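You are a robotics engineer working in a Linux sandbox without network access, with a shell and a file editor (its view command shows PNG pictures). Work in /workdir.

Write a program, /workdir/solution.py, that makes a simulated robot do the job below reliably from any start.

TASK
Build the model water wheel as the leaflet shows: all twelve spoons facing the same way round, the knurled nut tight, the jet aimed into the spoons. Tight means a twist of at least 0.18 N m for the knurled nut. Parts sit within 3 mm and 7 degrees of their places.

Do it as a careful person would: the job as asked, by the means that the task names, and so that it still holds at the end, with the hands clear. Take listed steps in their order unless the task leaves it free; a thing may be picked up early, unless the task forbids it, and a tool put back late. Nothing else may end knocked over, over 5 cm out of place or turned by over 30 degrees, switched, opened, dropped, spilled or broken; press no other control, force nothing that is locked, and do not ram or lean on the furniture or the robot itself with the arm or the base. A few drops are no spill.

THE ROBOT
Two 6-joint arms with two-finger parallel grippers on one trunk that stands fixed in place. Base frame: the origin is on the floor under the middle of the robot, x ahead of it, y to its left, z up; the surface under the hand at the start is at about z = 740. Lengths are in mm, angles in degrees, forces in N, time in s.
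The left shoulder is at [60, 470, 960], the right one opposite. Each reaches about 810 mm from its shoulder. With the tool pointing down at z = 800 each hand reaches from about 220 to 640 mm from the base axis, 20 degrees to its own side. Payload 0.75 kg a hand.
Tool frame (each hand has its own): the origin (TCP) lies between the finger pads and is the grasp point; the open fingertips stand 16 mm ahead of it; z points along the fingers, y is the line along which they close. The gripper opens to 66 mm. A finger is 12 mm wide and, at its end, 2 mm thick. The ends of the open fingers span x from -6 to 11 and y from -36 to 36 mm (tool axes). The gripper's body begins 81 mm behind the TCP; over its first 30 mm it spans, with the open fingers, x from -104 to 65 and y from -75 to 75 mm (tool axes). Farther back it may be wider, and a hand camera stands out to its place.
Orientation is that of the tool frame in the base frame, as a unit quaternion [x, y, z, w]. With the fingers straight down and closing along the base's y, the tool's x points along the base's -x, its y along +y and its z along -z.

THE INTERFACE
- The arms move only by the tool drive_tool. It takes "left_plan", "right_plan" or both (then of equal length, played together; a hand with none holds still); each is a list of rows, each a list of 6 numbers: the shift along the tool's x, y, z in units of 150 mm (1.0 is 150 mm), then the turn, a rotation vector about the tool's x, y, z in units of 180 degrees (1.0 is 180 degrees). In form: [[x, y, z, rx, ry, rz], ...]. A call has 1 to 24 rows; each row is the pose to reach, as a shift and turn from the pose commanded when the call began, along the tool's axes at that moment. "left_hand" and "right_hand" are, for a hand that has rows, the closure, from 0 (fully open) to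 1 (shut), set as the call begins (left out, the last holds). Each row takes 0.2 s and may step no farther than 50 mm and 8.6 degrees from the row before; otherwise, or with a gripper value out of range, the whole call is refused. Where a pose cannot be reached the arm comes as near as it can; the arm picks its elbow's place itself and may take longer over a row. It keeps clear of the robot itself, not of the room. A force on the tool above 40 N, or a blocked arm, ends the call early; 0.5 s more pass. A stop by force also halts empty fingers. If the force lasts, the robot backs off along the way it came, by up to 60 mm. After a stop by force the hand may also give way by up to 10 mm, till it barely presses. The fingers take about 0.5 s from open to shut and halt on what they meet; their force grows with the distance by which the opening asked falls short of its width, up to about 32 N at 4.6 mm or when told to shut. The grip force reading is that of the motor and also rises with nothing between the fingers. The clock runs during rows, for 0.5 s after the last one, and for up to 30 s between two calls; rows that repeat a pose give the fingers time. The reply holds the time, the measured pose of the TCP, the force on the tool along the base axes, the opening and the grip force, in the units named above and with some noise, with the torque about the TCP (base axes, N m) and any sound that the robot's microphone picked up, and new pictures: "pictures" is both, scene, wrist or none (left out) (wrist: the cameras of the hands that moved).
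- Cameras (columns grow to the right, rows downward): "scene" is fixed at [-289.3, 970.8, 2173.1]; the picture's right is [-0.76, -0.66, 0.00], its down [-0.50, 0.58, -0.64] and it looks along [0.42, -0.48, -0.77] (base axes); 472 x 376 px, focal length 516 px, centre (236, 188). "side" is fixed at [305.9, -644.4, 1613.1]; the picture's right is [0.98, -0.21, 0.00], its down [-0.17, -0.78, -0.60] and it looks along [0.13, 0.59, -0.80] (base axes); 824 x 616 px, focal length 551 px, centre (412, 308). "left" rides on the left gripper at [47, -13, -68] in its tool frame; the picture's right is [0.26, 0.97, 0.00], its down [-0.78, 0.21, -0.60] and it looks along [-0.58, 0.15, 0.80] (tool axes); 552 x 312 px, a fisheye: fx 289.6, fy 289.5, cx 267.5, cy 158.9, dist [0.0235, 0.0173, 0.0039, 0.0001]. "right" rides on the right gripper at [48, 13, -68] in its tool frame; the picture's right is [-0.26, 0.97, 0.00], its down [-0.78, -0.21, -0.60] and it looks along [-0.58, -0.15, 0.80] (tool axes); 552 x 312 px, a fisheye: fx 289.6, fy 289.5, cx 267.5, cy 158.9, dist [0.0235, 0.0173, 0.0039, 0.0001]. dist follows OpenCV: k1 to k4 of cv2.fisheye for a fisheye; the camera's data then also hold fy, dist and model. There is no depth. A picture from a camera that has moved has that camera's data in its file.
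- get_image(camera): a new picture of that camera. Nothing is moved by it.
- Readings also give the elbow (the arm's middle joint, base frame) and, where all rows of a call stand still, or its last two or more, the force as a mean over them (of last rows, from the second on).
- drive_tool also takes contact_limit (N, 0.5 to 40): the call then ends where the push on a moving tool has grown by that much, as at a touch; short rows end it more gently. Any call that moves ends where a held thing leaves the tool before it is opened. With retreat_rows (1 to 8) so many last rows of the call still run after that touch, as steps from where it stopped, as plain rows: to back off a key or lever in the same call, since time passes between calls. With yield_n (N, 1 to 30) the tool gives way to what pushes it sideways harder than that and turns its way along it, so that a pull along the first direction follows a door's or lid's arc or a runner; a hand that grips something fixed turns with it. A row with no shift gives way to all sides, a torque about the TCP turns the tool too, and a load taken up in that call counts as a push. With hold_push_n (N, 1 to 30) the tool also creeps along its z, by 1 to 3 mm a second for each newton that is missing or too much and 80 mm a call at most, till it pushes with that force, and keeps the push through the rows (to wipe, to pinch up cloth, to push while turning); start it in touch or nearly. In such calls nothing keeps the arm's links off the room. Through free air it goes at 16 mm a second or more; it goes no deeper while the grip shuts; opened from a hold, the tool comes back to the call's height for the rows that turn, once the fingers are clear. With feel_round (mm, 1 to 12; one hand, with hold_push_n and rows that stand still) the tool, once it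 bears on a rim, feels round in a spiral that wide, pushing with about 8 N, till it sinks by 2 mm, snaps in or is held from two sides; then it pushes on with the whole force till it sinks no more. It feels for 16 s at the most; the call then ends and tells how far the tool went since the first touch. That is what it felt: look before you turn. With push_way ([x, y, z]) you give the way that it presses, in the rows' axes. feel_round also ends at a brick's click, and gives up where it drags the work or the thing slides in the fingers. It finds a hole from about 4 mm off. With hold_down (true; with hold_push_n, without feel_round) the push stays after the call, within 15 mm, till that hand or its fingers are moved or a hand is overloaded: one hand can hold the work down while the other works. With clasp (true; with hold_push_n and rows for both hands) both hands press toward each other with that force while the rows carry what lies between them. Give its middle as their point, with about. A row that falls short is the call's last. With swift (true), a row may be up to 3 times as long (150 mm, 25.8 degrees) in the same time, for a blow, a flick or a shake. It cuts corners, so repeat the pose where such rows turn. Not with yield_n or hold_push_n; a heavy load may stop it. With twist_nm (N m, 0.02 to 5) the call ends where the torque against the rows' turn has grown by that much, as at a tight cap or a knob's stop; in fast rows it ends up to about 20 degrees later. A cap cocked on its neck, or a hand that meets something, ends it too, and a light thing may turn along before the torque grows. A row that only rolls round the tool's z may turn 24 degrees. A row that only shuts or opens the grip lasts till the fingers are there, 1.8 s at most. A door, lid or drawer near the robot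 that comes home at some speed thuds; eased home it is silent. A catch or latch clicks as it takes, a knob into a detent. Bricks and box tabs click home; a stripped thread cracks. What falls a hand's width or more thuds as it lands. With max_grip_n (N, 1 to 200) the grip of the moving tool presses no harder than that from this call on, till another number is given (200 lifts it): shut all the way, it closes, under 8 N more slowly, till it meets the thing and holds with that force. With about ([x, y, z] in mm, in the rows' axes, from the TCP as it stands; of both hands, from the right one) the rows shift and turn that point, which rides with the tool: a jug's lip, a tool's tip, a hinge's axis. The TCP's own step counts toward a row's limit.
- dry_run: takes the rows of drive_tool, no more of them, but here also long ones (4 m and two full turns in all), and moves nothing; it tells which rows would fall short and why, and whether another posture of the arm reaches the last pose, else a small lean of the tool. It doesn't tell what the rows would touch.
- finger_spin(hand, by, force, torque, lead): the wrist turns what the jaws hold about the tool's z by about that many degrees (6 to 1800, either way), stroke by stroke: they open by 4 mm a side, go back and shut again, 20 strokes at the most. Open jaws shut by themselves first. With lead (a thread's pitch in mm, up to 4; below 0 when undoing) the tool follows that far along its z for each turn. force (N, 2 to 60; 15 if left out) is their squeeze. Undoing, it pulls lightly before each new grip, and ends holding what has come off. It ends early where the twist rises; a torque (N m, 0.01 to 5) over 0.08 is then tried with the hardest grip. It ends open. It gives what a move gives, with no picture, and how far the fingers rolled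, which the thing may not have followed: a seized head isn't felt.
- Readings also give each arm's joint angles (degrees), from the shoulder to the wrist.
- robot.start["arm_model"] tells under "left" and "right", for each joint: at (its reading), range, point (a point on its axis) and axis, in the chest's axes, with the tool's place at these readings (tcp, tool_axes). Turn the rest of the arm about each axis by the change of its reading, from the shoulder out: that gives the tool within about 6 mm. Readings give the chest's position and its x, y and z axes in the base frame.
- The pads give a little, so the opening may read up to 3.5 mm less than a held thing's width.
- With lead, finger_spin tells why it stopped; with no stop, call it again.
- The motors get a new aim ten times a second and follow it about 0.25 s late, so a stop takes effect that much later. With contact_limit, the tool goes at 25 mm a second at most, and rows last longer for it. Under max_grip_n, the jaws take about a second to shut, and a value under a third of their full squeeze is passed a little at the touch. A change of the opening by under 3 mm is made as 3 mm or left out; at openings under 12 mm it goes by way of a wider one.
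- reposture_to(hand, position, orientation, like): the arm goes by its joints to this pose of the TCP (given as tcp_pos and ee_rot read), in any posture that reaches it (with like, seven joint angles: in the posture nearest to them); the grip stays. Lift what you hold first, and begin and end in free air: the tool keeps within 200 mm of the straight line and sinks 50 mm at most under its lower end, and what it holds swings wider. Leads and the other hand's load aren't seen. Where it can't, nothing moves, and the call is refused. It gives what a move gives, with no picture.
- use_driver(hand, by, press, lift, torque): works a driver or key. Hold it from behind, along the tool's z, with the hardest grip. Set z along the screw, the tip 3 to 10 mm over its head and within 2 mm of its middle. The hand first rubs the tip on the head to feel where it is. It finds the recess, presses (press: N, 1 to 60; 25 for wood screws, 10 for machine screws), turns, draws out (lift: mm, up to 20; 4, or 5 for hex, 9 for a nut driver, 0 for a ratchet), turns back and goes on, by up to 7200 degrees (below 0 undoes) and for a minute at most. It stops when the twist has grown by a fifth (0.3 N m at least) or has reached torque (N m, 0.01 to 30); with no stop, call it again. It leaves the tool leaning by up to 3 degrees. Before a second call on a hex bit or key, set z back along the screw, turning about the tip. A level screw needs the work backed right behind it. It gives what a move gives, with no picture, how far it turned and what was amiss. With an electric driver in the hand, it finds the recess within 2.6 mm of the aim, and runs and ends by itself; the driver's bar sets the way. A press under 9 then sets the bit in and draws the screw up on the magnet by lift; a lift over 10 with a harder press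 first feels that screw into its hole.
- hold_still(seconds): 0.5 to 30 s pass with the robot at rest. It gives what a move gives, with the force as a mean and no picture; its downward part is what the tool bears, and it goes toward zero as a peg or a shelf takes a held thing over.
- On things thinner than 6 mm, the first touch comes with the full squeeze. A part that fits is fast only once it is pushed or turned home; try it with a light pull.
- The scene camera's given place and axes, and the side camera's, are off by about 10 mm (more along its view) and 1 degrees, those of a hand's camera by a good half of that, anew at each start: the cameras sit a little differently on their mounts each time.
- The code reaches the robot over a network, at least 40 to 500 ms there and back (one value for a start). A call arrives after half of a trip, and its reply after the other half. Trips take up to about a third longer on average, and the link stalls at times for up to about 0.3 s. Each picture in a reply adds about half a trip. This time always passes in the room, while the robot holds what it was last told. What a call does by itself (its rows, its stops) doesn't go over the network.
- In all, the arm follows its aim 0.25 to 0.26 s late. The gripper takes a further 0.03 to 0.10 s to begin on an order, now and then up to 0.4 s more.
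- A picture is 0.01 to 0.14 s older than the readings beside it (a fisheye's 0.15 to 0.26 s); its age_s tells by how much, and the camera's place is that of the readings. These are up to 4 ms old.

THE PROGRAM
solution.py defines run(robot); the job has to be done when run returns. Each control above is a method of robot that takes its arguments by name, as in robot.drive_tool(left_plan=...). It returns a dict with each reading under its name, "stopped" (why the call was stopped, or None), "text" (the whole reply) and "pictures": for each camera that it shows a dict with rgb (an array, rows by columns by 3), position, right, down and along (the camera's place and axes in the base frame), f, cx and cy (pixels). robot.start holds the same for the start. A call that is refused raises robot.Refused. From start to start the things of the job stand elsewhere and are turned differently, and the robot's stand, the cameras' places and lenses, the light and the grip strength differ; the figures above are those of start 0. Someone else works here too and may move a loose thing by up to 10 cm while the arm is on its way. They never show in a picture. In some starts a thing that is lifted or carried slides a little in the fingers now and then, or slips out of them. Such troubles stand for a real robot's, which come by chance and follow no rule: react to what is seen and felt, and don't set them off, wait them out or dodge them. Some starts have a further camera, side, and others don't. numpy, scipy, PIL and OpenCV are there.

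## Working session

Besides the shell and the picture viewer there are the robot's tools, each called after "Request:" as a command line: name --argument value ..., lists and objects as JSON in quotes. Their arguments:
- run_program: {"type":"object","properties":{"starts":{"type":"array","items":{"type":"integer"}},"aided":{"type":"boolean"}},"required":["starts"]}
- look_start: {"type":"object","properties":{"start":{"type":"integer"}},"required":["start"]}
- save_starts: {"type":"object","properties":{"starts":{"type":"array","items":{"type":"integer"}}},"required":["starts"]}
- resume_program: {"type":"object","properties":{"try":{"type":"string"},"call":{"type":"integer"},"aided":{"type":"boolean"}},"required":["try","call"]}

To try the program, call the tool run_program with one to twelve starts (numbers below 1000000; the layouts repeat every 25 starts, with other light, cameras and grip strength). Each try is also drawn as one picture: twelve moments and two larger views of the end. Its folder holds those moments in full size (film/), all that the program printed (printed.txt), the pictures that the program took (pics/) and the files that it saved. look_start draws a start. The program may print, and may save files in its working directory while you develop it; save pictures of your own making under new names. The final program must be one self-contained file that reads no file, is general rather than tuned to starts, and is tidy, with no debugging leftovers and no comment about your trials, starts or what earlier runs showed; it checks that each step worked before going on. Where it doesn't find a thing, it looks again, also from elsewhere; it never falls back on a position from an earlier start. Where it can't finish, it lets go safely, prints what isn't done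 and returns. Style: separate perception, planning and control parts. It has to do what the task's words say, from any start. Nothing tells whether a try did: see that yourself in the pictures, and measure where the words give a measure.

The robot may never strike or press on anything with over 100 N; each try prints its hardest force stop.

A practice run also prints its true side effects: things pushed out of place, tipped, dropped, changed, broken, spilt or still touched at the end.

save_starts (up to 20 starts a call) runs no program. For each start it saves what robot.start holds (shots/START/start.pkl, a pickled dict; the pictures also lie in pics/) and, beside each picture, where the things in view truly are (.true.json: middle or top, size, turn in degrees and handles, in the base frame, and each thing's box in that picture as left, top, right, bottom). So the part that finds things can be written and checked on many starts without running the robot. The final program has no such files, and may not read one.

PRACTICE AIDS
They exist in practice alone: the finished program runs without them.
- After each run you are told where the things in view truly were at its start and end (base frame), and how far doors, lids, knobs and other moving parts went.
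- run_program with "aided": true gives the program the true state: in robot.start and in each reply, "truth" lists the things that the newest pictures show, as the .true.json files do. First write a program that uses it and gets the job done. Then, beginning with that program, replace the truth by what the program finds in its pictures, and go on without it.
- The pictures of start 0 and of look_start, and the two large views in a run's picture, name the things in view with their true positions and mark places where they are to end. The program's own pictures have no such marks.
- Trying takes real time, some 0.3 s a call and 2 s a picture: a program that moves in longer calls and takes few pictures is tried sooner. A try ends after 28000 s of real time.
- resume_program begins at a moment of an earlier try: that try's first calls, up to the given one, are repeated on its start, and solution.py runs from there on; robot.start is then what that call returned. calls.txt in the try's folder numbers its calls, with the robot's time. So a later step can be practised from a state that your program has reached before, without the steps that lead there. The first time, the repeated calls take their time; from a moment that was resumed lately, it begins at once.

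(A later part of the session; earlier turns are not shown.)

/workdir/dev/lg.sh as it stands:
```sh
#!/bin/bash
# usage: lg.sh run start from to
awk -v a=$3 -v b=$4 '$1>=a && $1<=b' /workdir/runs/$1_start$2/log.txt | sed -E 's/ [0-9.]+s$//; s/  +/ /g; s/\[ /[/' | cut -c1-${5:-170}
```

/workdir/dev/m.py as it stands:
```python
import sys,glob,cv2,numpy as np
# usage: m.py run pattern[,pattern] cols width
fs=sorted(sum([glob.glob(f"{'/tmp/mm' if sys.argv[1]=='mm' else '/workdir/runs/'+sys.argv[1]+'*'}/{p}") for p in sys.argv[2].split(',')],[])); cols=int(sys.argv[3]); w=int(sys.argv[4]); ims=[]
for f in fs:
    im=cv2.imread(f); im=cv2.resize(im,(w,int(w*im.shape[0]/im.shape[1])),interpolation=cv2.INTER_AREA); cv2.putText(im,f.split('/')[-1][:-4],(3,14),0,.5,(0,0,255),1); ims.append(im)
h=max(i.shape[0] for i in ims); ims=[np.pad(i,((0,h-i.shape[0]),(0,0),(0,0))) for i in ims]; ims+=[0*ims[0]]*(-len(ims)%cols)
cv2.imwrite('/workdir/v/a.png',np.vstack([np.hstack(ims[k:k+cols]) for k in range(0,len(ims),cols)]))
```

```bash
cd /workdir && cat src/75_crew.py src/58_check.py
```

```text
# ----------------------------------------------------------------------------------------------------------------
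# Control: what the two arms do with parts
# ----------------------------------------------------------------------------------------------------------------

EMPTY_GAP, DRAG_PRESS = 2.5, 5.0
GENTLE_SQUEEZE, FULL_SQUEEZE = 10, 200


class Crew:
    """Both arms, and what they know of the scene."""

    def __init__(self, robot):
        self.arms = {side: Arm(robot, side) for side in OTHER}
        for side, arm in self.arms.items():
            arm.mate = self.arms[OTHER[side]]
        self.scene = Scene()
        self.planner = Planner(self.scene, {side: arm.calibration for side, arm in self.arms.items()})

    def obstacles(self, arm):
        return self.scene.things + arm.mate.things()

    def move(self, arm, pose, picture=False):
        """Goes to a pose through free air."""
        if not arm.sure:
            with contextlib.suppress(Trouble):
                arm.rebase()
        goal = arm.calibration.joints(pose)
        route = plan_route(self.scene, arm, goal, self.obstacles(arm)) if joint_room(goal, JOINT_SLACK) > 0 else None
        if route is None:
            raise Trouble(f'the {arm.side} arm finds no free way')
        return arm.go_by(route, picture)

    def park(self, arm):
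        pose = shift(330, -450 * INWARD[arm.side], 980) @ pointing(0, 0, 0)
        if np.linalg.norm((arm.pose - pose)[:3, 3]) > 30:
            self.move(arm, pose)

    def survey(self, arm):
        self.park(arm.mate)
        return [self.move(arm, pose, picture=True) for pose in survey_poses(arm.calibration)]

    def inspect(self, arm, point, count, height=150):
        """Views of a point from different sides."""
        if arm.load is None and arm.gap < FULL_GAP - 3:
            arm.set_gap(FULL_GAP)
        poses = viewpoints(self.scene, arm, point, height, count, self.obstacles(arm))
        if not poses:
            raise Trouble(f'the {arm.side} arm finds no place to look from')
        return [self.move(arm, pose, picture=True) for pose in poses]

    def check_base(self, base, views):
        """Moves the stand or the hub, and all that is joined to it, to where the views have it."""
        pose = refit_base(views, base, self.scene)
        if pose is None:
            raise Astray(base, f'the {base.shape.name} is not where it was')
        self.scene.move_base(base, pose)
        if base.shape is HUB and not self.scene.seated(COVER):
            self.count_spoons(base, views)

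    def count_spoons(self, hub, views):
        """Notes which slots are filled. A spoon that counts as loose stays so, even in a slot."""
        slots = hub.pose @ seat_of(SPOON).poses
        bases = [[spoon.base for spoon in self.scene.at_place(SPOON, slot)] for slot in slots]
        seated, clear = np.array([(hub in some, None not in some) for some in bases]).T
        filled = clear & filled_slots(clear * slot_signs(views, hub, slots), seated)
        others = self.scene.without(*self.scene.seated(SPOON))
        self.scene.things[:] = others + [Thing(SPOON, slot, hub) for slot in slots[filled]]

    def check_part(self, part, views):
        """Moves a loose part, and a mat that it lies on or at, to where the views have them."""
        for mat in self.scene.all(RACK) + self.scene.all(TRAY):
            if distances_to([mat], apply(part.pose, part.shape.outline)).min() < FIELD_REACH:
                mat.pose = refit_mat(views, mat, self.scene)
        found = refit_loose(views, part, self.scene)
        if min(found.merit, merit(views[-1:], found, self.scene.without(part), 2) + 0.2) < FAIR_MERIT:
            raise Astray(part, f'the {part.shape.name} is not where it was')
        part.pose = found.pose

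    def check_load(self, arm, view):
        """Sees how a part lies in the hand. Returns whether that is still as its grip has it."""
        shape = arm.load.shape
        if arm.gap < EMPTY_GAP:
            raise Trouble(f'the {shape.name} is not in the hand')
        found = refit_held(view, shape, arm.grip, self.obstacles(arm))
        arm.load.merit = found.merit
        if found.merit < POOR_MERIT:
            raise Trouble(f'the {shape.name} cannot be made out in the hand')
        arm.load.pose = inverse(view.tool) @ found.pose
        distance, angle = deviation(shape, arm.load.pose, inverse(arm.grip.pose))
        if distance < 4.5 and angle < 9:
            return True
        width = arm.grip.width if abs(arm.gap - arm.grip.width) < 5 else round(arm.gap)
        arm.grip = Grip(inverse(arm.load.pose), width, opening_for(width), 0.0)
        return False

    def reach(self, arm, goal):
        """Brings the open fingers from their stand-off to a pose. If they land on something, they try beside it."""
        def miss():
            return np.linalg.norm(step_between(arm.pose, aim)[:3])

        for aside in (0, -1.5, 1.5, -3, 3):
            aim = goal @ shift(0, aside, 0)
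            arm.go_straight(backed(aim, 0.3))
            arm.go_straight(aim, pace=3, free=not aside)
            for _ in range(2):
                if miss() > 0.9:
                    arm.go_straight(aim, free=False)
            if miss() < 3.5:
                return
        raise Trouble(f'something is in the way of the {arm.side} hand')

    def shut(self, arm, grip, squeeze=FULL_SQUEEZE):
        arm.set_gap(0, max_grip_n=squeeze)
        if arm.gap < max(EMPTY_GAP, grip.width - 10):
            raise Trouble(f'the {arm.side} hand did not get hold')

    def grasp(self, arm, part, hold):
        self.reach(arm, arrival(part, hold))
        self.shut(arm, hold.grip)
        arm.load, arm.grip = Thing(part.shape, inverse(hold.grip.pose)), hold.grip

    def release(self, arm, gap, picture=False):
        arm.load = arm.grip = None
        arm.set_gap(gap, max_grip_n=FULL_SQUEEZE)
        return arm.go_straight(backed(arm.pose), pace=5, picture=picture)

    def withdraw(self, arm):
        """Takes an empty hand back from what it is close to."""
        if arm.load is None and self.scene.room(apply(arm.pose, arm.points()), self.obstacles(arm)).min() < ROUTE_ROOM:
            self.release(arm, opening_for(arm.gap) if arm.closure == 1 else arm.gap)

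    def take(self, arm, part, hold, views):
        """Takes up a loose part, of which there are some views."""
        arm.set_gap(hold.grip.gap)
        self.check_part(part, views + [self.move(arm, backed(arrival(part, hold)), picture=True)])
        if np.linalg.norm(step_between(arm.pose, backed(arrival(part, hold))) / [1, 1, 1, 2, 2, 2]) > 8:
            raise Trouble(f'the {part.shape.name} lies otherwise than it seemed')
        self.planner.tried.append(arrival(part, hold))
        self.grasp(arm, part, hold)
        self.scene.things.remove(part)
        axle = self.scene.stand.place + AXLE_TOP * UP
        threaded = np.linalg.norm((part.centre - axle)[:2]) < 15
        lift = max(LIFT, threaded * (axle[2] + 20 - apply(part.pose, part.shape.corners)[:, 2].min()))
        self.check_load(arm, arm.go_straight(shift(0, 0, lift) @ arm.pose, pace=5, picture=True))

    def drag(self, arm, part, drag):
        """Presses the shut fingertips on a loose part, and draws it along."""
        arm.set_gap(0)
        self.move(arm, backed(drag.tool))
        self.planner.tried.append(drag.tool)
        arm.go_straight(backed(drag.tool, 0.2))
        for move in (np.zeros(3), drag.move):
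            arm.go_straight(shift(move - DRAG_PRESS * UP) @ drag.tool, pace=2, free=False)
        arm.go_straight(shift(LIFT * UP) @ arm.pose, pace=5)
        views, others = self.inspect(arm, part.centre + drag.move / 2, 2), self.scene.without(part)
        part.pose = best_of([refit(views, part.at(shift(share * drag.move) @ part.pose), LOOSE_SD, others)
                             for share in (0, 0.3, 0.6, 0.9)]).pose
        self.check_part(part, views)

    def pass_over(self, giver, hold):
        """Hands the load to the other arm, and gets out of its way; unless that sees it facing the other way."""
        taker, shape = giver.mate, giver.load.shape
        taker.set_gap(min(hold.grip.gap + 16, FULL_GAP))
        if not self.check_load(giver, self.move(giver, hold.meeting @ inverse(giver.load.pose), picture=True)):
            raise Trouble(f'the {shape.name} has slid in the hand')
        part = giver.held()[0]
        views = [self.move(taker, backed(arrival(part, hold), 2), picture=True)]
        views[0].blinds = hand_things(giver.pose, giver.gap)
        part, lead = either_way(views, part, partial(refit_offered, views, giver.pose), ())
        if lead > -DOUBT:
            taker.set_gap(hold.grip.gap)
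            views.append(taker.go_straight(backed(arrival(part, hold)), picture=True))
            views[1].blinds = views[0].blinds
            part = refit(views, part, SEATED_SD, ())
        if part.merit < FAIR_MERIT:
            raise Trouble(f'the {taker.side} hand cannot make out the {shape.name}')
        if lead <= -DOUBT:
            giver.load.pose = giver.load.pose @ TELLTALES[shape][0]
            giver.grip = giver.grip._replace(pose=inverse(giver.load.pose))
            return
        self.grasp(taker, part, hold)
        self.release(giver, giver.grip.gap)
        self.park(giver)
        self.check_load(taker, taker.look())

    def lower(self, arm, goal, entry):
        """Lowers the load from just over its entry to a pose, wriggling where it catches. Returns if it got there."""
        def tool(height, x=0.0, y=0.0, middle=(0.0, 0.0)):
            twist = 4 * x * y / max(np.hypot(x, y), 0.1)
            return shift(middle[0] + x, middle[1] + y, height) @ goal @ rz(twist) @ inverse(arm.load.pose)

        def miss():
            return (arm.pose @ arm.load.pose - goal)[:3, 3]

        arm.go_straight(tool(entry + 2), pace=2)
        for height in np.linspace(entry - 4, -2, int(entry / 9) + 2):
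            arm.go_straight(tool(height), pace=2, free=False)
            middle = np.zeros(2)
            for radius in (0.8, 1.5, 2.2):
                if miss()[2] > max(height + 2.5, 1.8):
                    middle -= 0.5 * miss()[:2] * (miss()[2] > entry - 1.5)
                    arm.go_along([tool(height, *point, middle) for point in (*circle(radius, 12), (0, 0))], free=False)
            if miss()[2] > max(height, 0) + 3.5:
                return False
        return True

    def seat(self, arm, base, place, views):
        """Puts the load down into a place on the base, of which there are some views, and keeps hold of it."""
        shape, entry = arm.load.shape, seat_of(arm.load.shape).entry

        def tool(height):
            return shift(0, 0, height) @ base.pose @ place @ inverse(arm.load.pose)

        for height, go in ((HOVER, partial(self.move, arm)), (5, partial(arm.go_straight, pace=3))):
            views = views + [go(tool(entry + height), picture=True)]
            if not self.check_load(arm, views[-1]):
                raise Trouble(f'the {shape.name} has slid in the hand')
            self.check_base(base, views)
            if self.scene.at_place(shape, base.pose @ place):
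                raise Trouble(f'the place for the {shape.name} is taken')
        try:
            if not self.lower(arm, base.pose @ place, entry):
                raise Trouble(f'the {shape.name} does not go into its place')
        except Trouble:
            rise = (tool(entry + HOVER) - arm.pose)[2, 3]
            arm.go_straight(shift(0, 0, rise) @ arm.pose, pace=4, free=False)
            raise

    def put_down(self, arm):
        """Lays the load on a free spot, and leaves it to the scene."""
        pose = self.planner.resting_pose(arm.side, arm.load, arm.points())
        if pose is None:
            raise Trouble(f'there is no room to put the {arm.load.shape.name} down')
        self.move(arm, shift(0, 0, 40) @ pose)
        for height in range(32, -9, -4):
            arm.go_straight(shift(0, 0, height) @ pose, pace=2, free=False)
            if (arm.pose - pose)[2, 3] > height + 3:
                break
        part = arm.held()[0]
        self.release(arm, arm.grip.gap)
        self.scene.things.append(part)

    def turn_wheel(self, hub, angle):
        """Turns the wheel by its sleeve, anticlockwise by an angle or by as much of it as one stroke allows."""
        things = self.scene.without(hub)
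        strokes = [self.planner.stroke(side, SLEEVE_GRIPS, hub.pose, things, abs(angle)) for side in OTHER]
        if not any(strokes):
            raise Trouble('no hand can turn the wheel')
        stroke = min(filter(None, strokes), key=lambda item: item.cost)
        arm, headings = self.arms[stroke.side], stroke.headings[::-1 if angle > 0 else 1]
        self.park(arm.mate)
        before = hub.pose
        self.check_base(hub, self.inspect(arm, hub.centre, 2))
        frame = shift(hub.place) @ shift(-before[:3, 3]) @ before
        tools = [frame @ rz(turn) @ stroke.grip.pose for turn in headings]
        arm.set_gap(stroke.grip.gap)
        self.move(arm, backed(tools[0]))
        self.reach(arm, tools[0])
        self.shut(arm, stroke.grip, GENTLE_SQUEEZE)
        arm.go_along(tools[1:], free=False)
        self.scene.move(hub, hub.pose @ rz(headings[-1] - headings[0]))
        self.release(arm, stroke.grip.gap)

    def draw_stand(self, arm, stand, move):
        """Slides the bare stand by its axle."""
        grip = AXLE_GRIPS[self.planner.pick_costs(arm.side, stand, AXLE_GRIPS, self.scene.without(stand)).argmin()]
        arm.set_gap(grip.gap)
        self.move(arm, backed(stand.pose @ grip.pose))
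        self.reach(arm, stand.pose @ grip.pose)
        self.shut(arm, grip)
        start = aim = arm.pose
        for _ in range(4):
            rest = (move - (arm.pose - start)[:3, 3]) * [1, 1, 0]
            if np.linalg.norm(rest) > 3:
                aim = shift(0.9 * rest) @ aim
                arm.go_straight(aim, pace=2, free=False)
        arm.go_straight(arm.pose, free=False)
        stand.pose = shift((arm.pose - start)[:3, 3] * [1, 1, 0]) @ stand.pose
        self.release(arm, grip.gap)
# ----------------------------------------------------------------------------------------------------------------
# Perception: checking on known things
# ----------------------------------------------------------------------------------------------------------------

POOR_MERIT = 0.55
LOOSE_SD = np.array([3, 3, 2, 5, 5, 5])
BASE_SD = np.array([3, 3, 1, 0.3, 0.3, 3])
SEATED_SD = np.array([2, 2, 2, 3, 3, 3])
HELD_SD = np.array([2, 0.3, 2, 3, 3, 1.5])
OFFERED_SD = np.array([3, 3, 3, 4, 4, 4])
AXLE_SD = np.array([1, 1, 0.3, 0.1, 0.1, 1])
NARROW, WIDE = (2.4, 1.5, 1.2), (7, 4.5, 2.4, 1.5, 1.2)

# The turn by which a part faces the wrong way, and the piece of it that tells. A lead within DOUBT tells nothing.
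TELLTALES = {SPOON: (rx(180), BOWL), NOZZLE: (rz(180), NOZZLE)}
DOUBT = 6.0


def fitted(views, start, sd, spreads, others, pivot=None, handicap=0.0):
    found = align(views, start, sd, spreads, others, pivot)
    found.merit = merit(views, found, others, 1.5) - handicap
    return found


def refit(views, thing, sd, others, pivot=None):
    """A known thing where the views have it."""
    return best_of([fitted(views, thing, sd, NARROW, others, pivot),
                    fitted(views, thing, sd, WIDE, others, pivot, 0.01)])


def refit_loose(views, part, scene):
    """A loose part near where it was."""
    others = scene.without(part)
    found = refit(views, part, LOOSE_SD, others)
    found.merit -= unrest(found, others)
    return found if found.merit > GOOD_MERIT + 0.15 else best_of([found, settle(views, part, others)])


def refit_held(view, shape, grip, others):
    """A part in the hand that took a view, by a grip from which it may have slid; a spoon may have rolled over."""
    pinch, pose = view.tool @ shift(PINCH - 2 * UP), view.tool @ inverse(grip.pose)
    bare = copy.copy(view)
    bare.blinds = []
    fits = [refit([bare], Thing(shape, pose), HELD_SD, others, pinch)]
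    if fits[0].merit < GOOD_MERIT:
        rolled = shape is SPOON and abs(view.gap + 1 - grip.width) > 3
        slides = itertools.product((-6, 0, 6), (-4, 0, 4), range(-60, 61, 10), (0, 90, 270) if rolled else (0,))
        starts = [Thing(shape, pinch @ shift(x, 0, z) @ ry(angle) @ inverse(pinch) @ pose @ rx(roll))
                  for x, z, angle, roll in slides]
        starts.sort(key=lambda start: -merit([bare], start, others, 5))
        fits += [fitted([bare], start, HELD_SD, WIDE, others, pinch, 0.04 if rolled else 0.14) for start in starts[:8]]
    return best_of(fits)


def refit_offered(views, tool, part):
    """A part that the other hand holds at a pose of its tool. It may have pivoted, and the arms may disagree."""
    pinch, sight = tool @ shift(PINCH - 2 * UP), unit(part.centre - views[-1].place)
    aside = unit(cross(sight, part.pose[:3, 0]))
    steps = list(itertools.product(np.arange(-6, 7, 1.5), (-4, 0, 4), range(-24, 25, 2)))
    moves = np.array([shift(a * aside + b * cross(aside, sight)) @ pinch @ ry(angle) @ inverse(pinch)
                      for a, b, angle in steps])
    fits = [fitted(views, part.at(moves[k] @ part.pose), OFFERED_SD, NARROW, (), handicap=0.002 * abs(steps[k][2]))
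            for k in np.argsort(-edge_scores(views, part, moves))[:8]]
    return best_of([refit(views, part, OFFERED_SD, ()), *fits])


def evidence(views, thing, others):
    """How many more edges of a thing the views show than chance would."""
    total = 0.0
    for view, trace in trace_all(views, thing, others, None):
        apart = np.unique((trace.pixels // 4).astype(int) @ [1000, 1], return_index=True)[1]
        total += (support(view, trace, 1.2)[apart] - 0.4).sum()
    return total


def either_way(views, part, fit, others):
    """Fits a part as it should face and the other way. Returns the fit to go by, and the lead of the first."""
    if part.shape not in TELLTALES:
        return fit(part), np.inf
    turn, telltale = TELLTALES[part.shape]
    fits = fit(part), fit(part.at(part.pose @ turn))
    own, other = (40 * found.merit + evidence(views, Thing(telltale, found.pose), others) for found in fits)
    return fits[int(own - other < -DOUBT)], own - other


def deviation(shape, pose, other):
    """How far apart two poses of a shape are, in mm and in degrees. A round part may turn about its axis."""
    distance = np.linalg.norm(apply(pose, shape.centre) - apply(other, shape.centre))
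    if shape in (WASHER, HUB, COVER, NUT):
        return distance, angle_between(pose[:3, 2], other[:3, 2])
    return distance, np.linalg.norm(step_between(pose, other)[3:])


def refit_seated(views, shape, goal, scene):
    """The part that should sit at a pose, and the lead by which it does so the right way round."""
    others = scene.without(*scene.at_place(shape, goal))
    found, lead = either_way(views, Thing(shape, goal), partial(refit, views, sd=SEATED_SD, others=others), others)
    too_low = max((apply(goal, shape.centre) - found.centre)[2], 0)
    distance, angle = deviation(shape, shift(too_low * UP) @ found.pose, goal)
    return found, lead if found.merit > POOR_MERIT and distance < 3.5 and angle < 7 else -np.inf


def refit_base(views, base, scene):
    """The pose of the stand or the hub near where it was, or None. The hub may have spun; whole slots are not told."""
    raised = scene.stand.place[2] - TABLE
    pose = shift(0, 0, np.clip(raised, -2.5, 2.5) - raised) @ levelled(base.pose)
    start, others = base.at(pose), scene.without(base)
    if base.shape is HUB and scene.seated(COVER):
        start, others = scene.laden(base).at(pose), scene.without(base, *scene.borne_by(base))
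    found = refit(views, start, BASE_SD, others)
    if base.shape is HUB:
        spun = [fitted(views, found.at(found.pose @ rz(yaw)), BASE_SD, WIDE, others, None, 0.01) for yaw in (10, 20)]
        found = best_of([found, *spun])
    last = edge_support(views[-1:], found, others, 1.5)
    if edge_share(views, found, others, 1.5) < 0.4 or (len(last) > 40 and last.mean() < 0.33):
        return None
    turn = heading((inverse(pose) @ found.pose)[:2, 0])
    return found.pose @ rz(wrap(turn, 360 / SLOTS) - turn)


def refit_mat(views, mat, scene):
    """The pose of a mat, which may have been pushed a little."""
    others, reach = scene.without(mat), range(-36, 37, 4)
    moves = level_moves(mat.centre, reach, reach, range(-10, 11, 2))
    starts = [mat.at(moves[k] @ mat.pose) for k in np.argsort(-edge_scores(views, mat, moves))[:4]]
    pushed = best_of([fitted(views, start, FLAT_SD, WIDE, others) for start in starts])
    in_place = fitted(views, mat, AXLE_SD, NARROW, others)
    return pushed.pose if pushed.merit > max(in_place.merit + 0.15, GOOD_MERIT) else mat.pose


def refit_square(views, hub, scene):
    """The pose of the hub's square end. The slots leave three ways open in which it may be turned."""
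    poses = [hub.pose @ rz(360 / SLOTS * k) for k in range(3)]
    return best_of([refit(views, Thing(SQUARE, pose), AXLE_SD, scene.without(hub)) for pose in poses]).pose


def slot_signs(views, hub, slots):
    """For each slot of the hub, how clearly (from -1 to 1) the views show a spoon standing out of it."""
    paddles, signs = [Thing(PADDLE, slot) for slot in slots], []
    for paddle in paddles:
        edges = edge_support(views, paddle, [hub, *paddles], 1.5)
        likeness = edges.mean() + 0.7 * tint_share(views, paddle, brass, [hub, *paddles])
        signs.append(np.clip((likeness - 0.46) / 0.15, -1, 1) * ramp(len(edges), 20, 80))
    return np.array(signs)


def filled_slots(signs, before):
    """Which slots are filled, by their signs and by what was known before the wheel may have spun."""
    def likelihood(count):
        return signs @ np.roll(before, count) - 0.7 * (count != 0) - 0.02 * abs(count)

    before = np.roll(before, max(range(-SLOTS // 2, SLOTS // 2), key=likelihood))
    return np.where(abs(signs) > 0.7, signs > 0, before)
```

```bash
cd /workdir && tail -45 runs/029_start57/log.txt | cut -c1-200 | awk '!seen[$0]++'; ls runs/029_start57 | tail -30; echo; dev/lg.sh 029 66 612 700 | head -70
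```

```text
84 TROUBLE there is no room to put the hub down
84   put_down
84 FAILED fit the hub
84 END cpu 49s wall 504s mem 328MB
calls.txt
ck_1.pkl
ck_2.pkl
ck_3.pkl
film
film.png
log.txt
o0046_base_stand.jpg
o0048_loose_washer.jpg
o0051_loose_washer.jpg
o0056_held_washer.jpg
o0058_base_stand.jpg
o0058_held_washer.jpg
o0059_base_stand.jpg
o0059_held_washer.jpg
o0072_seated_washer.jpg
o0075_base_stand.jpg
o0077_loose_hub.jpg
o0079_loose_hub.jpg
o0084_held_hub.jpg
pics
printed.txt
refits.pkl
solution.py

618 lower 1.6,-0.2,48.3 -0.5,-1.2,40.9 0.2,0.1,32.9 0.6,0.0,26.0 1.2,-1.1,18.2 1.2,-0.9,12.8 0.8,-0.8,4.5 0.7,-0.6,-0.4
620 seated cover r 1 m 1.02 [-0.5 -0.2 0.7 -0.3 0.1 0. ] lead inf
620 STEP 18 fit the nut
620 way from_table 3.2 L:w45l120
620 chose nut [307.5 404. 767.1]
625 base hub l 2 m 0.96 [-0.6 -0.4 -0.8 -0. -0.1 -0.1] 
627 loose nut l 2 m 0.23 [-0.7 1.7 -1.3 -1.3 -7.5 -0.1] 
627 TROUBLE the nut is not where it was
630 find nut 
630 find nut 
630 find nut 
633 find nut 
633 find nut 
633 find nut 
675 find nut 
675 find nut 
675 find nut 
675 TROUBLE no nut is to be seen
```

```bash
cd /workdir && cat src/64_plan.py src/62_grips.py
```

```text
# ----------------------------------------------------------------------------------------------------------------
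# Planning: which hand takes a part how, and passes it on where
# ----------------------------------------------------------------------------------------------------------------

OTHER = {LEFT: RIGHT, RIGHT: LEFT}
STAND_OFF, LIFT, HOVER = 30.0, 30.0, 14.0
PASS_COST, SHORTLIST = 4.0, 24
LEAST_ROOM, TIGHT_ROOM = 1.8, 0.3
MOST_DRAW, DRAG_LENGTH = 42.0, 25.0

# Where hands may meet: the cost, x and y from the axle, and the height over the table.
MEETING_PLACES = ((0, -90, 170, 90), (0.3, -90, 170, 130), (0.6, -130, 110, 130), (1, -120, -150, 130),
                  (1.5, -130, 0, 170))
ALL_TURNS = np.array([nudge(np.r_[0, 0, 0, turn])
                      for turn in Rotation.random(1500, np.random.default_rng(0)).as_rotvec(degrees=True)])

# A hand and its grip; meeting is the pose at which it gets the part from the other hand.
Hold = namedtuple('Hold', 'side grip meeting askew', defaults=(None, STRAIGHT))
Way = namedtuple('Way', 'cost holds')
Stroke = namedtuple('Stroke', 'cost side grip headings')
Drag = namedtuple('Drag', 'cost side tool move')


def backed(tool, times=1):
    return tool @ shift(0, 0, -times * STAND_OFF)


def arrival(part, hold):
    """The pose of the tool at which the fingers shut on a part."""
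    return part.pose @ hold.grip.pose @ hold.askew


def reach_costs(calibration, *poses):
    """The cost of postures; each of the sets of poses has to be within reach."""
    joints = [calibration.rough_joints(some) for some in poses]
    room = np.min([joint_room(some) for some in joints], 0)
    elbow, twist = np.nan_to_num(joints[0][..., 2]), np.nan_to_num(joints[0][..., 3])
    costs = 3 * np.exp(-np.maximum(room, 0) / 7) + 2 * np.exp((LEAST_JOINTS[2] - elbow) / 25) + (twist / 90) ** 2
    return np.where(room > 2, costs, np.inf)


def squeeze_costs(room, least=LEAST_ROOM):
    return np.where(room > least, 4 * np.exp((least - np.maximum(room, least)) / 1.5), np.inf)


@cache
def swept_points(width, gap):
    return np.r_[approach_points(gap), finger_points(width)].astype(np.float32)


# Where room is tight, the sloping backs of the fingers may rub by so much, for each of the swept points.
RUB = np.clip(abs(swept_points(0, 0)[:, 1]) - 1.4, 0, 2.5) * (swept_points(0, 0)[:, 2] > 0)


def grip_points(grips):
    """For each grip, the points (in the part's frame) that the hand takes up as it comes and shuts."""
    return np.array([apply(grip.pose, swept_points(grip.width, grip.gap)) for grip in grips], np.float32)


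@cache
def askew_grips(shape):
    """For each way of coming askew, the grips of a shape as the hand then comes, with what that costs."""
    found = []
    for askew in ASKEW:
        grips = [grip._replace(pose=grip.pose @ askew) for grip in grips_of(shape)]
        room = shape.distances(grip_points([grip._replace(width=grip.gap) for grip in grips])).min(1)
        extras = squeeze_costs(room, TIGHT_ROOM) + np.linalg.norm(step_of(askew)[3:]) / 20
        found.append([grip._replace(cost=grip.cost + extra) for grip, extra in zip(grips, extras)])
    return found


def shortlist(costs, count=SHORTLIST):
    return [k for k in np.argsort(costs)[:count] if np.isfinite(costs[k])]


def cheapest(ways):
    return sorted(ways, key=lambda way: way.cost)


def pair_costs(grip, others):
    """How hard it is for two hands to have a part at once, the one by this grip and the other by each of those."""
    costs = np.full(len(others), np.inf)
    apart = [k for k, other in enumerate(others) if angle_between(grip.pose[:3, 2], other.pose[:3, 2]) > 55]
    if apart:
        hand = hand_things(grip.pose, grip.gap) + hand_things(grip.pose, grip.width)[1:]
        costs[apart] = squeeze_costs(distances_to(hand, grip_points([others[k] for k in apart])).min(1), 2.0)
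    return costs


def joined(heads, tails):
    """For each way of one hold, the best of the tails to which it can pass the part."""
    found = []
    for side in OTHER:
        own = [way for way in heads if way.holds[0].side == side]
        fitting = [way for way in tails if way.holds[0].side != side][:SHORTLIST]
        if own and fitting:
            grips = [way.holds[0].grip for way in own]
            costs = np.array([tail.cost + pair_costs(tail.holds[0].grip, grips) for tail in fitting])
            found += [Way(way.cost + PASS_COST + costs[best, k], way.holds + fitting[best].holds)
                      for k, (way, best) in enumerate(zip(own, costs.argmin(0))) if np.isfinite(costs[best, k])]
    return cheapest(found)


class Planner:
    """Finds the ways by which parts get from where they are into their seats.

    tried holds the poses of the tool at which it has reached for a part. If one is still there, that did not work.
    """

    def __init__(self, scene, calibrations):
        self.scene, self.calibrations, self.tried = scene, calibrations, []

    def repeat_costs(self, tools):
        apart = (tools[:, None] @ shift(PINCH) - np.reshape(self.tried, (-1, 4, 4)) @ shift(PINCH)) / [0.5, 0.5, 0.5, 8]
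        return 6 * np.exp(-np.square(apart).sum((2, 3))).sum(1)

    def room_costs(self, poses, grips, things, least=LEAST_ROOM, rub=0.0):
        """For the hand with each grip on the part at each pose. It may come close to what is under it."""
        if not len(grips):
            return np.zeros(0)
        room = self.scene.room(apply_each(poses, grip_points(grips)) + 1.3 * UP, things)
        return squeeze_costs((room + rub).min(1), least)

    def pick_costs(self, side, part, grips, others, tight=False):
        tools = part.pose @ np.array([grip.pose for grip in grips])
        costs = reach_costs(self.calibrations[side], tools, backed(tools), shift(0, 0, LIFT) @ tools)
        costs += [grip.cost for grip in grips] + 2 * (1 + tools[:, 2, 2]) + 12 * tight * abs(tools[:, 2, 1])
        costs += self.repeat_costs(tools)
        costs[tools[:, 2, 2] > -0.4] = np.inf
        some = np.flatnonzero(np.isfinite(costs))
        least, rub = (TIGHT_ROOM, RUB) if tight else (LEAST_ROOM, 0.0)
        costs[some] += self.room_costs(part.pose, [grips[k] for k in some], others, least, rub)
        return costs

    def picks(self, part, sides, tight):
        """The ways of one hold by which a part can be taken from where it lies, with good room or tight."""
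        grips, others, ways = grips_of(part.shape), self.scene.without(part), []
        for side in sides:
            costs = np.array([self.pick_costs(side, part, some, others, tight)
                              for some in (askew_grips(part.shape) if tight else [grips])])
            ways += [Way(cost, (Hold(side, grip, askew=ASKEW[k] if tight else STRAIGHT),))
                     for grip, cost, k in zip(grips, costs.min(0), costs.argmin(0)) if np.isfinite(cost)]
        return cheapest(ways)

    def drag_move(self, part):
        """The level move of a part, through free room, after most of which it is clearly easier to take; or None."""
        others, points = self.scene.without(part), apply(part.pose, part.shape.outline) + 3 * UP
        least = min(self.scene.room(points, others).min() - 0.5, 1)
        low, high = self.scene.bounds + [[15], [-15]]

        def is_free(move):
            way = points + np.outer([0.15, 0.4, 0.65, 0.9], move)[:, None]
            return (self.scene.room(way, others).min() > least and ((low < way[..., :2]) & (way[..., :2] < high)).all()
                    and unrest(part.at(shift(move) @ part.pose), others) < unrest(part, others) + 0.05)

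        def cost(move):
            moved, flat = part.at(shift(0.6 * move) @ part.pose), points * [1, 1, 0] + (points[:, 2].min() + 3) * UP
            picks = np.concatenate([self.pick_costs(side, moved, grips_of(part.shape), others) for side in OTHER])
            return np.minimum(np.sort(picks)[:4], 10).mean() - min(distances_to(others, flat + 0.6 * move).min(), 8)

        best = min(filter(is_free, np.c_[circle(DRAG_LENGTH, 12), np.zeros(12)]), key=cost, default=None)
        return best if best is not None and cost(best) < cost(np.zeros(3)) - 2 else None

    def drag(self, part):
        """How shut fingertips, pressed on the middle of a part, can draw it to where it can be gripped; or None."""
        move = None if self.scene.on_wheel(part) else self.drag_move(part)
        if move is None:
            return None
        points = apply(part.pose, part.shape.points)
        weights = np.exp((points - part.centre)[:, 2] - np.linalg.norm((points - part.centre)[:, :2], axis=1) / 2)
        ridge = np.r_[np.average(points[:, :2], 0, weights), points[weights.argmax(), 2]]
        tools = np.array([shift(ridge - 1.5 * unit(move)) @ grip.pose for grip in PRESS_GRIPS])
        hands = apply_each(tools, approach_points(0)) + 2 * UP
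        room = self.scene.room(np.array([hands, hands + move]), self.scene.without(part)).min((0, 2))
        common = squeeze_costs(room, 1.0) + self.repeat_costs(tools) + [grip.cost for grip in PRESS_GRIPS]
        common += 3 * abs(tools[:, :3, 0] @ part.pose[:3, 0]) * (part.shape is SPOON)
        found = []
        for side in OTHER:
            costs = common + reach_costs(self.calibrations[side], tools, backed(tools), shift(move) @ tools)
            found += [Drag(costs[k], side, tools[k], move) for k in shortlist(costs, 1)]
        return min(found, key=lambda item: item.cost, default=None)

    def in_turn(self, parts):
        """Some loose parts: those on the wheel first, then the easiest to take; those last on which another lies."""
        def cost(part):
            above = apply(part.pose, part.shape.outline) + np.multiply.outer([4, 9, 16, 25], UP)[:, None]
            covered = distances_to([other for other in parts if other is not part], above).min() < 0.5
            ease = min([way.cost for way in self.picks(part, OTHER, False)], default=50)
            return ease + 200 * covered - 100 * self.scene.on_wheel(part)
        return sorted(parts, key=cost)

    def goal_costs(self, side, shape, grips, goals):
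        """For each goal and grip, the cost of the arm's postures while it seats the part."""
        tools = goals[:, None] @ np.array([grip.pose for grip in grips])
        hovering = shift(0, 0, seat_of(shape).entry + HOVER) @ tools
        costs = reach_costs(self.calibrations[side], tools, hovering, backed(tools))
        costs[tools[..., 2, 2] > -0.45] = np.inf
        camera_low = np.maximum(-tools[..., 2, 0], 0)
        costs += [root_cost(grip) for grip in grips] if shape is SPOON else 8 * camera_low
        some = np.isfinite(costs)
        costs[some] += np.maximum(0, 12 - self.scene.off_leaflet(apply_each(tools[some], PALM.corners)).min(-1))
        return costs

    def nearest_goal(self, side, joints, shape, grip, goals):
        """The number of the goal that suits a grip, and the arm's present joints, best."""
        lengths = travel(joints, self.calibrations[side].rough_joints(goals @ grip.pose))
        return np.argmin(self.goal_costs(side, shape, [grip], goals)[:, 0] + np.nan_to_num(lengths) / 250)

    def seated(self, ways, shape, goals, things, least=LEAST_ROOM):
        """Those of some ways of one hold that can end in a seat (taken or not), with that added to their costs."""
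        found, things = [], [thing for thing in things if thing not in self.scene.seated(shape)]
        for side in OTHER:
            own = [way for way in ways if way.holds[0].side == side]
            if own:
                costs = self.goal_costs(side, shape, [way.holds[0].grip for way in own], goals)
                best, costs = costs.argmin(0), costs.min(0)
                some = np.flatnonzero(np.isfinite(costs))
                costs[some] += self.room_costs(goals[best[some]], [own[k].holds[0].grip for k in some], things, least)
                found += [Way(way.cost + cost, way.holds) for way, cost in zip(own, costs) if np.isfinite(cost)]
        return cheapest(found)

    def meeting(self, shape, grips, things):
        """The cost of the best pose of a part at which the hands can have it by these grips (by side), and the pose."""
        stand = self.scene.stand
        middle = np.mean([apply(grip.pose, PINCH) for grip in grips.values()], 0)
        points = np.concatenate([apply(grip.pose, hand_points(grip.gap)) for grip in grips.values()] + [shape.outline])
        best = (np.inf, None)
        for extra, x, y, height in MEETING_PLACES:
            if extra < best[0] - 1:
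                place = shift(max(stand.place[0] + x, 340), stand.place[1] + y, TABLE + height)
                poses = place @ ALL_TURNS @ shift(-middle)
                costs = sum((reach_costs(self.calibrations[side], poses @ grip.pose, poses @ backed(grip.pose, 2))
                             for side, grip in grips.items()), extra)
                some = np.array(shortlist(costs, 16), int)
                for k in some[self.scene.room(apply_each(poses[some], points), things).min(1) > ROUTE_ROOM][:1]:
                    best = min(best, (costs[k], poses[k]), key=lambda item: item[0])
        return best

    def met(self, way, shape, things):
        """The way with a place for each of its passes."""
        cost, holds = way.cost, way.holds[:1]
        for giver, taker in zip(way.holds, way.holds[1:]):
            extra, pose = self.meeting(shape, {giver.side: giver.grip, taker.side: taker.grip}, things)
            cost, holds = cost + 0.5 * extra, holds + (taker._replace(meeting=pose),)
        return Way(cost, holds)

    def way(self, shape, firsts, goals, things, least=LEAST_ROOM):
        """The best way from one of the first holds to one of the goals, with up to two passes; or None."""
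        if not len(goals):
            return None
        found, tails = self.seated(firsts, shape, goals, things, least)[:1], None
        spare = [Way(grip.cost, (Hold(side, grip),)) for side in OTHER for grip in grips_of(shape)]
        for passes in (1, 2):
            if not firsts or found and found[0].cost < firsts[0].cost + passes * (PASS_COST + 2):
                break
            tails = self.seated(spare, shape, goals, things) if tails is None else joined(spare, tails)
            met = (self.met(way, shape, things) for way in joined(firsts, tails)[:SHORTLIST])
            found = cheapest(found + list(itertools.islice((way for way in met if np.isfinite(way.cost)), 3)))
        return found[0] if found else None

    def way_from_table(self, part, goals, sides=tuple(OTHER)):
        things = self.scene.without(part)
        ways = (self.way(part.shape, self.picks(part, sides, tight), goals, things) for tight in (False, True))
        return next(filter(None, ways), None)

    def way_from_hand(self, side, shape, grip, goals):
        return self.way(shape, [Way(0.0, (Hold(side, grip),))], goals, self.scene.things, least=-1.0)

    def stroke(self, side, grips, frame, things, most):
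        """The grip, and the headings from first to last, of a long clockwise turn of a frame about its z; or None."""
        step, calibration = 5, self.calibrations[side]
        headings = np.arange(720, 0, -step)
        turns = frame @ np.array([rz(angle) for angle in headings[:360 // step]])
        found = []
        for grip in grips:
            joints = calibration.rough_joints(turns @ grip.pose)
            costs = reach_costs(calibration, turns @ grip.pose, turns @ backed(grip.pose))
            free = (joint_room(joints) > 6) & (abs(joints - np.roll(joints, 1, 0)).max(1) < 3 * step)
            free[free] = self.scene.room(apply_each(turns[free] @ grip.pose, hand_points(grip.gap)), things).min(1) > 9
            costs[~free] = np.inf
            for count in range(7, most // step + 2, 6):
                means = np.lib.stride_tricks.sliding_window_view(np.tile(costs, 2), count).mean(1)[:len(turns)]
                first = means.argmin()
                cost = means[first] + grip.cost - count * step / 30
                found += [Stroke(cost, side, grip, headings[first:first + count])] if np.isfinite(cost) else []
        return min(found, key=lambda stroke: stroke.cost, default=None)

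    def wheel_turn(self, hold, slots, free):
        """By how many slots the wheel should be turned (anticlockwise), for a hold to get at its free slots."""
        costs = self.goal_costs(hold.side, SPOON, [hold.grip], slots)[:, 0]
        handy = costs < costs.min() + 1.2
        if handy[free].any():
            return 0
        return max(range(-SLOTS // 2, SLOTS // 2),
                   key=lambda count: (handy & np.roll(free, count)).sum() - abs(count) / 9)

    def steadyings(self, side):
        """The best grips by which a hand can keep the wheel from turning, each with its cost and its spoon."""
        grips = pinches(shift(32, 0, 0) @ rx(180), STEM_WIDTH, (-45, -55), (1.0,))
        found = []
        for spoon in self.scene.seated(SPOON):
            tools = spoon.pose @ np.array([grip.pose for grip in grips])
            costs = (reach_costs(self.calibrations[side], tools, backed(tools))
                     + self.room_costs(spoon.pose, grips, self.scene.without(spoon)))
            found += [(cost, spoon, grip) for cost, grip in zip(costs, grips) if np.isfinite(cost)]
        return sorted(found, key=lambda item: item[0])[:12]

    def tightening(self, nut):
        """The best stroke to turn the nut, with the spoon and the grip by which the other hand holds; or None."""
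        found = []
        for side in OTHER:
            for cost, spoon, grip in self.steadyings(OTHER[side]):
                holder = hand_things(spoon.pose @ grip.pose, grip.gap)
                stroke = self.stroke(side, NUT_GRIPS, shift(nut.place), holder, 120)
                found += [(stroke.cost + 0.4 * cost, stroke, spoon, grip)] if stroke else []
        return min(found, key=lambda item: item[0])[1:] if found else None

    def stand_shift(self, stand, home):
        """The shift of the stand, not far from its home, after which a hand will get at the socket; or None."""
        ways = [Way(0.0, (Hold(side, grip),)) for side in OTHER for grip in grips_of(NOZZLE)]

        def cost(move):
            pose = shift(move) @ stand.pose
            wheel = Thing(WHEEL, pose @ seat_of(HUB).poses[0])
            found = self.seated(ways, NOZZLE, pose @ seat_of(NOZZLE).poses, [stand.at(pose), wheel], TIGHT_ROOM)
            return found[0].cost if found else np.inf

        moves = [home + apply(rz(veer), [-MOST_DRAW, 0, 0]) - stand.place for veer in range(-20, 21, 10)]
        moves = [move for move in moves if np.linalg.norm(move) < MOST_DRAW + 5
                 and distances_to(self.scene.without(stand), apply(stand.pose, STAND.outline) + move).min() > 2]
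        best = min(moves, key=cost, default=None)
        return best if moves and cost(np.zeros(3)) > cost(best) + 3 else None

    def resting_pose(self, side, load, points):
        """A pose of the tool at which its load lies low on a free, flat spot; or None. The points are those of both."""
        radius = load.shape.radius + 20
        disc = np.concatenate([np.c_[circle(share * radius), np.zeros(24)] for share in (0, 0.4, 0.7, 1)])
        (x0, y0), (x1, y1) = self.scene.bounds + [[radius + 40], [-radius - 40]]
        spots = np.mgrid[x0:x1:15, y0:y1:15, TABLE:TABLE + MAT + 1:MAT].reshape(3, -1).T
        room = self.scene.room(spots[:, None] + disc + 6 * UP, self.scene.things)
        spots = spots[(abs(room - 6) < 2).all(1)]
        turns = ALL_TURNS[ALL_TURNS[:, 2, 2] < -0.4] @ shift(-load.centre)
        lows = apply_each(turns, points)[..., 2].min(1)
        handy = SHOULDERS[side] + [380, 100 * INWARD[side], 0]
        for spot in sorted(spots, key=lambda point: np.linalg.norm((point - handy)[:2]))[:40]:
            poses = np.array([shift(spot - low * UP) for low in lows]) @ turns
            for k in shortlist(reach_costs(self.calibrations[side], poses, backed(poses)) - lows / 2, 8):
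                if self.scene.room(apply(poses[k], points) + 4 * UP, self.scene.things).min() > 2:
                    return poses[k]
        return None
# ----------------------------------------------------------------------------------------------------------------
# Planning: grips and seats
# ----------------------------------------------------------------------------------------------------------------

PINCH = np.array([3.6, 0.0, 15.15])

# pose is that of the tool in the part's frame; gap is how far the fingers open to come and to go.
Grip = namedtuple('Grip', 'pose width gap cost')

# Where room is tight, the hand may come tilted or to one side of its grip: the part gives way as the fingers shut.
STRAIGHT = np.eye(4)
ASKEW = [turn_about(PINCH - 2 * UP, rx(tilt)) @ shift(0, aside, 0)
         for tilt, aside in itertools.product((0, -15, 15, -30, 30), (0, -1.5, 1.5, -3, 3))]

# A part goes down into its seat from so high (entry) above one of the poses, which are in the frame of the base.
Seat = namedtuple('Seat', 'base poses entry')


def opening_for(width):
    return float(np.clip(width + 9, 14, FULL_GAP))


def pinches(frame, width, leans, depths, cost=0.0):
    """Grips that close along the frame's y, with the fingertips so deep beyond its origin."""
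    return [Grip(frame @ ry(lean) @ rz(roll) @ shift(UP * depth - PINCH), width, opening_for(width),
                 cost + (wrap(lean, 180) / 60) ** 2 + 0.2 * (max(depths) - depth))
            for lean, roll, depth in itertools.product(leans, (0, 180), depths)]


def round_pinches(height, width, leans, depths, step=20, cost=0.0):
    return [grip for yaw in range(0, 360, step)
            for grip in pinches(shift(0, 0, height) @ rz(yaw) @ rx(180), width, leans, depths, cost)]


# Grips to turn the nut, to turn the hub by its sleeve, and to draw the stand by its axle; each in that thing's frame.
NUT_GRIPS = pinches(rx(180), 44.8, range(0, 41, 10), (1.5,))
SLEEVE_GRIPS = pinches(shift(0, 0, 44) @ rx(180), 23.6, range(0, 41, 10), (3.0,))
AXLE_GRIPS = round_pinches(55, 11.8, (15, 30), (3.0,))

# The fingertips set down on the origin.
PRESS_GRIPS = round_pinches(0, 0, (0, 15, 30), (0.0,), 30)


def spoon_grips():
    grips, leans = [], range(-45, 46, 15)
    for x in (4, 9, 14, 20, 26, 32, 37):
        cost = ((x - 26) / 35) ** 2
        for turn in (90, 270):
            grips += pinches(shift(x, 0, 0) @ rx(turn), STEM_HEIGHT, leans, (2.5, 0.5), cost)
        for turn in (0, 180):
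            grips += pinches(shift(x, 0, 0) @ rx(turn), 12 if x == 4 else STEM_WIDTH, leans, (2.5, -2.0), cost)
    return grips


def nozzle_grips():
    return (pinches(shift(0, 0, 16) @ rx(180), 25, range(0, 360, 10), (5.0, -3.0))
            + pinches(shift(0, 0, 6.4) @ rx(90), 44.8, range(0, 360, 20), (3.0,), 0.5)
            + [grip for yaw in (0, 90)
               for grip in pinches(shift(0, 0, -10) @ rz(yaw), 18.1, range(-100, 101, 20), (2.0,), 0.5)])


def approach_points(gap):
    """Points of the hand, and of the way of its fingertips as it comes."""
    tips = FINGER_RINGS[0] - UP * np.arange(5, 36, 5)[:, None, None]
    return np.concatenate([hand_points(gap)] + [apply(pose, tips[:, :4].reshape(-1, 3)) for pose in finger_poses(gap)])


@cache
def grips_of(shape):
    """The grips of a shape in which the hand meets it with the fingertips alone."""
    upright, any_way = range(0, 61, 15), range(0, 181, 15)
    grips = {WASHER: lambda: round_pinches(0, 40, any_way, (2.0, 0.0)),
             NUT: lambda: round_pinches(0, 44.8, any_way, (3.0, 0.5)),
             PULLEY: lambda: round_pinches(0, 54, any_way, (5.0,)),
             COVER: lambda: round_pinches(10, 47.6, upright, (2.5, 0.0)),
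             HUB: lambda: (round_pinches(60, 16.5, upright, (4.0,), 90)
                           + round_pinches(44, 23.6, upright, (3.0,), cost=1.0)),
             SPOON: spoon_grips, NOZZLE: nozzle_grips}[shape]()
    return [grip for grip in grips if shape.distances(apply(grip.pose, approach_points(grip.gap))).min() > 2
            and shape.distances(apply(grip.pose, finger_points(grip.width))).min() > -0.7]


@cache
def seat_of(shape):
    def level(height, step, flips=(0, 180)):
        return np.array([shift(0, 0, height) @ rz(yaw) @ rx(flip) for yaw in range(0, 360, step) for flip in flips])

    slots = [rz(360 / SLOTS * k) @ shift(ROOT_RADIUS, 0, SLOT_FLOOR + STEM_HEIGHT / 2) for k in range(SLOTS)]
    return {WASHER: Seat(STAND, level(BOSS_TOP + WASHER_HEIGHT / 2, 15), AXLE_TOP - BOSS_TOP),
            HUB: Seat(STAND, level(BOSS_TOP + WASHER_HEIGHT, 15, [0]), AXLE_TOP - BOSS_TOP - WASHER_HEIGHT),
            SPOON: Seat(HUB, np.array(slots), DRUM_TOP - SLOT_FLOOR),
            COVER: Seat(HUB, level(DRUM_TOP, 15, [0]), HUB_TOP - DRUM_TOP),
            NUT: Seat(HUB, level(THREAD_START + NUT_HEIGHT / 2, 15), HUB_TOP - THREAD_START),
            PULLEY: Seat(HUB, level(THREAD_TOP + PULLEY_HEIGHT / 2, 90), HUB_TOP - THREAD_TOP),
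            NOZZLE: Seat(STAND, np.array([shift(*SOCKET, SOCKET_TOP + 0.6) @ rz(-90)]), PEG_LENGTH)}[shape]


def root_cost(grip):
    """How far a grip of a spoon is from one that leaves the root free, and in the camera's sight."""
    tip, along = apply(grip.pose, PINCH), grip.pose[:3, 2]
    if not (19 < tip[0] < 41 and tip[2] < 4.5 and along[2] < -0.6):
        return np.inf
    unseen = grip.pose[0, 0] > 0
    return ((tip[0] - 26) / 7) ** 2 + 0.5 * max(tip[2] + 1, 0) + 10 * max(along[0] + 0.15, 0) + 12 * unseen
```

```bash
cd /workdir && head -40 runs/029_start57/log.txt | cut -c1-200; python3 dev/m.py 029_start57 "o0077*,o0079*,o0084*" 2 800; cp v/a.png v/b.png; head -20 runs/029_start66/log.txt | cut -c1-200
```

```text
0 STEP 0 find the parts 0s
43   find hub 0.96 [ 521.5 -305.5  784.5] 4s
43   find cover 1.08 [ 368.5 -285.9  757.5] 2s
43   find washer 1.08 [ 302.6 -383.6  753.2] 1s
43   find nozzle 1.01 [ 444.6 -506.9  764.4] 6s
43   find pulley 0.98 [ 669.5 -449.1  750.2] 5s
43   find spoon 0.89 0.89 0.88 0.87 0.87 0.85 0.84 0.84 0.84 0.83 0.80 0.80  10s
43   find nut 1.00 [ 372.  -488.   753.5] 2s
43 STEP 1 set the stand within reach 346s
43 STEP 2 fit the washer 347s
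43   way from_table 4.7 R:w40l30 0.0s
43   chose washer [ 302.6 -383.6  753.2]
46   base stand r 2 m 1.12 [-0.3 -0.6 -0.6 -0.1  0.1  0. ]  0.1s
48   loose washer r 2 m 1.17 [ 0.1  0.6 -0.1 -2.5  1.8  0.1]  0.0s
48   way from_table 4.7 R:w40l30 0.0s
51   loose washer r 3 m 1.18 [-0.   0.2 -0.1 -0.2  0.2  0.2]  0.1s
54   reach [-0.2  0.2 -0.5  0.  -0.1  0.1]
55   shut r gap 36.30 of 40
56   held washer r 1 m 1.03 [ 0.1  0.3  0.  -0.1  1.2 -0.2] gap 36.3 0.0s
56   way from_hand 0.8 R:w40l29 0.0s
58   held washer r 1 m 0.87 [-0.4 -0.7 -1.   0.1 -1.5  0.2] gap 36.3 0.0s
58   base stand r 3 m 1.11 [-0. -0.  0.  0. -0. -0.]  0.1s
59   held washer r 1 m 0.92 [-0.4 -0.7 -0.4  0.2 -1.2  0.1] gap 36.3 0.0s
59   base stand r 4 m 1.09 [ 0.1  0.1  0.1  0.  -0.  -0.1]  0.2s
70   lower 1.0,-0.1,73.3 1.7,0.3,66.9 1.1,-0.6,61.2 0.3,0.1,52.9 0.7,-0.2,45.5 1.0,-0.4,37.5 0.8,-0.0,29.3 0.7,-0.6,22.0 0.6,-0.7,14.7 0.1,-0.6,6.9 -0.2,-0.4,-0.5
72   seated washer r 1 m 1.08 [ 0.8  0.8  0.2 -0.9  0.5 -0. ] lead inf 0.0s
72 STEP 3 fit the hub 461s
72   way from_table 2.2 R:w24l15 0.0s
72   chose hub [ 521.5 -305.5  784.5]
75   base stand r 2 m 1.07 [-0.1  0.7  1.2  0.  -0.3  0.4]  0.1s
77   loose hub r 2 m 1.05 [-0.2 -0.  -0.6  0.4  0.1  0.1]  0.1s
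77   way from_table 2.2 R:w24l15 0.0s
79   loose hub r 3 m 1.03 [-0.1  0.1  0.1  0.   0.1 -0. ]  0.1s
82   reach [-0.3 -0.8  0.1  0.1  0.1 -0.2]
83   shut r gap 23.20 of 23.60
84   held hub r 1 m 0.52 [-1.1  0.2 -0.1 -1.2  1.6 -0. ] gap 16.1 0.7s
84 TROUBLE the hub cannot be made out in the hand
84   put_down
84 TROUBLE there is no room to put the hub down
84   put_down
0 STEP 0 find the parts 0s
42   find hub 0.70 [ 509.9 -309.6  784.2] 3s
42   find cover 0.97 [ 357.4 -290.   758.1] 2s
42   find washer 1.05 [ 364.6 -413.1  754.1] 2s
42   find nozzle 0.92 [ 416.9 -497.3  756.3] 7s
42   find pulley   4s
42   find spoon 0.98 0.95 0.92 0.92 0.91 0.90 0.89 0.88 0.88 0.88 0.86 0.80  11s
42   find nut 0.81 [307.5 404.  767.1] 2s
42 STEP 1 set the stand within reach 347s
45   base stand r 2 m 0.99 [ 0.   1.8  0.5 -0.4 -0.1  0.7]  0.1s
52   reach [ 0.2 -0.1  0.6 -0.   0.  -0.1]
53   shut r gap 11.50 of 11.80
60 ! draw [-39.2  12.6  -0.5] [-42.7  14.6   0. ]
63   base stand r 2 m 1.08 [-0.5 -0.7  0.   0.1 -0.   0.9]  0.1s
63 STEP 2 fit the washer 427s
63   way from_table 2.3 R:w40l0 0.0s
63   chose washer [ 364.6 -413.1  754.1]
65   base stand r 2 m 1.12 [ 0.6 -0.1 -0.2 -0.  -0.1  0.3]  0.1s
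67   loose washer r 2 m 1.23 [ 0.7 -0.2 -1.  -1.4 -3.2  0. ]  0.0s
67   way from_table 3.0 R:w40l0 0.0s
```

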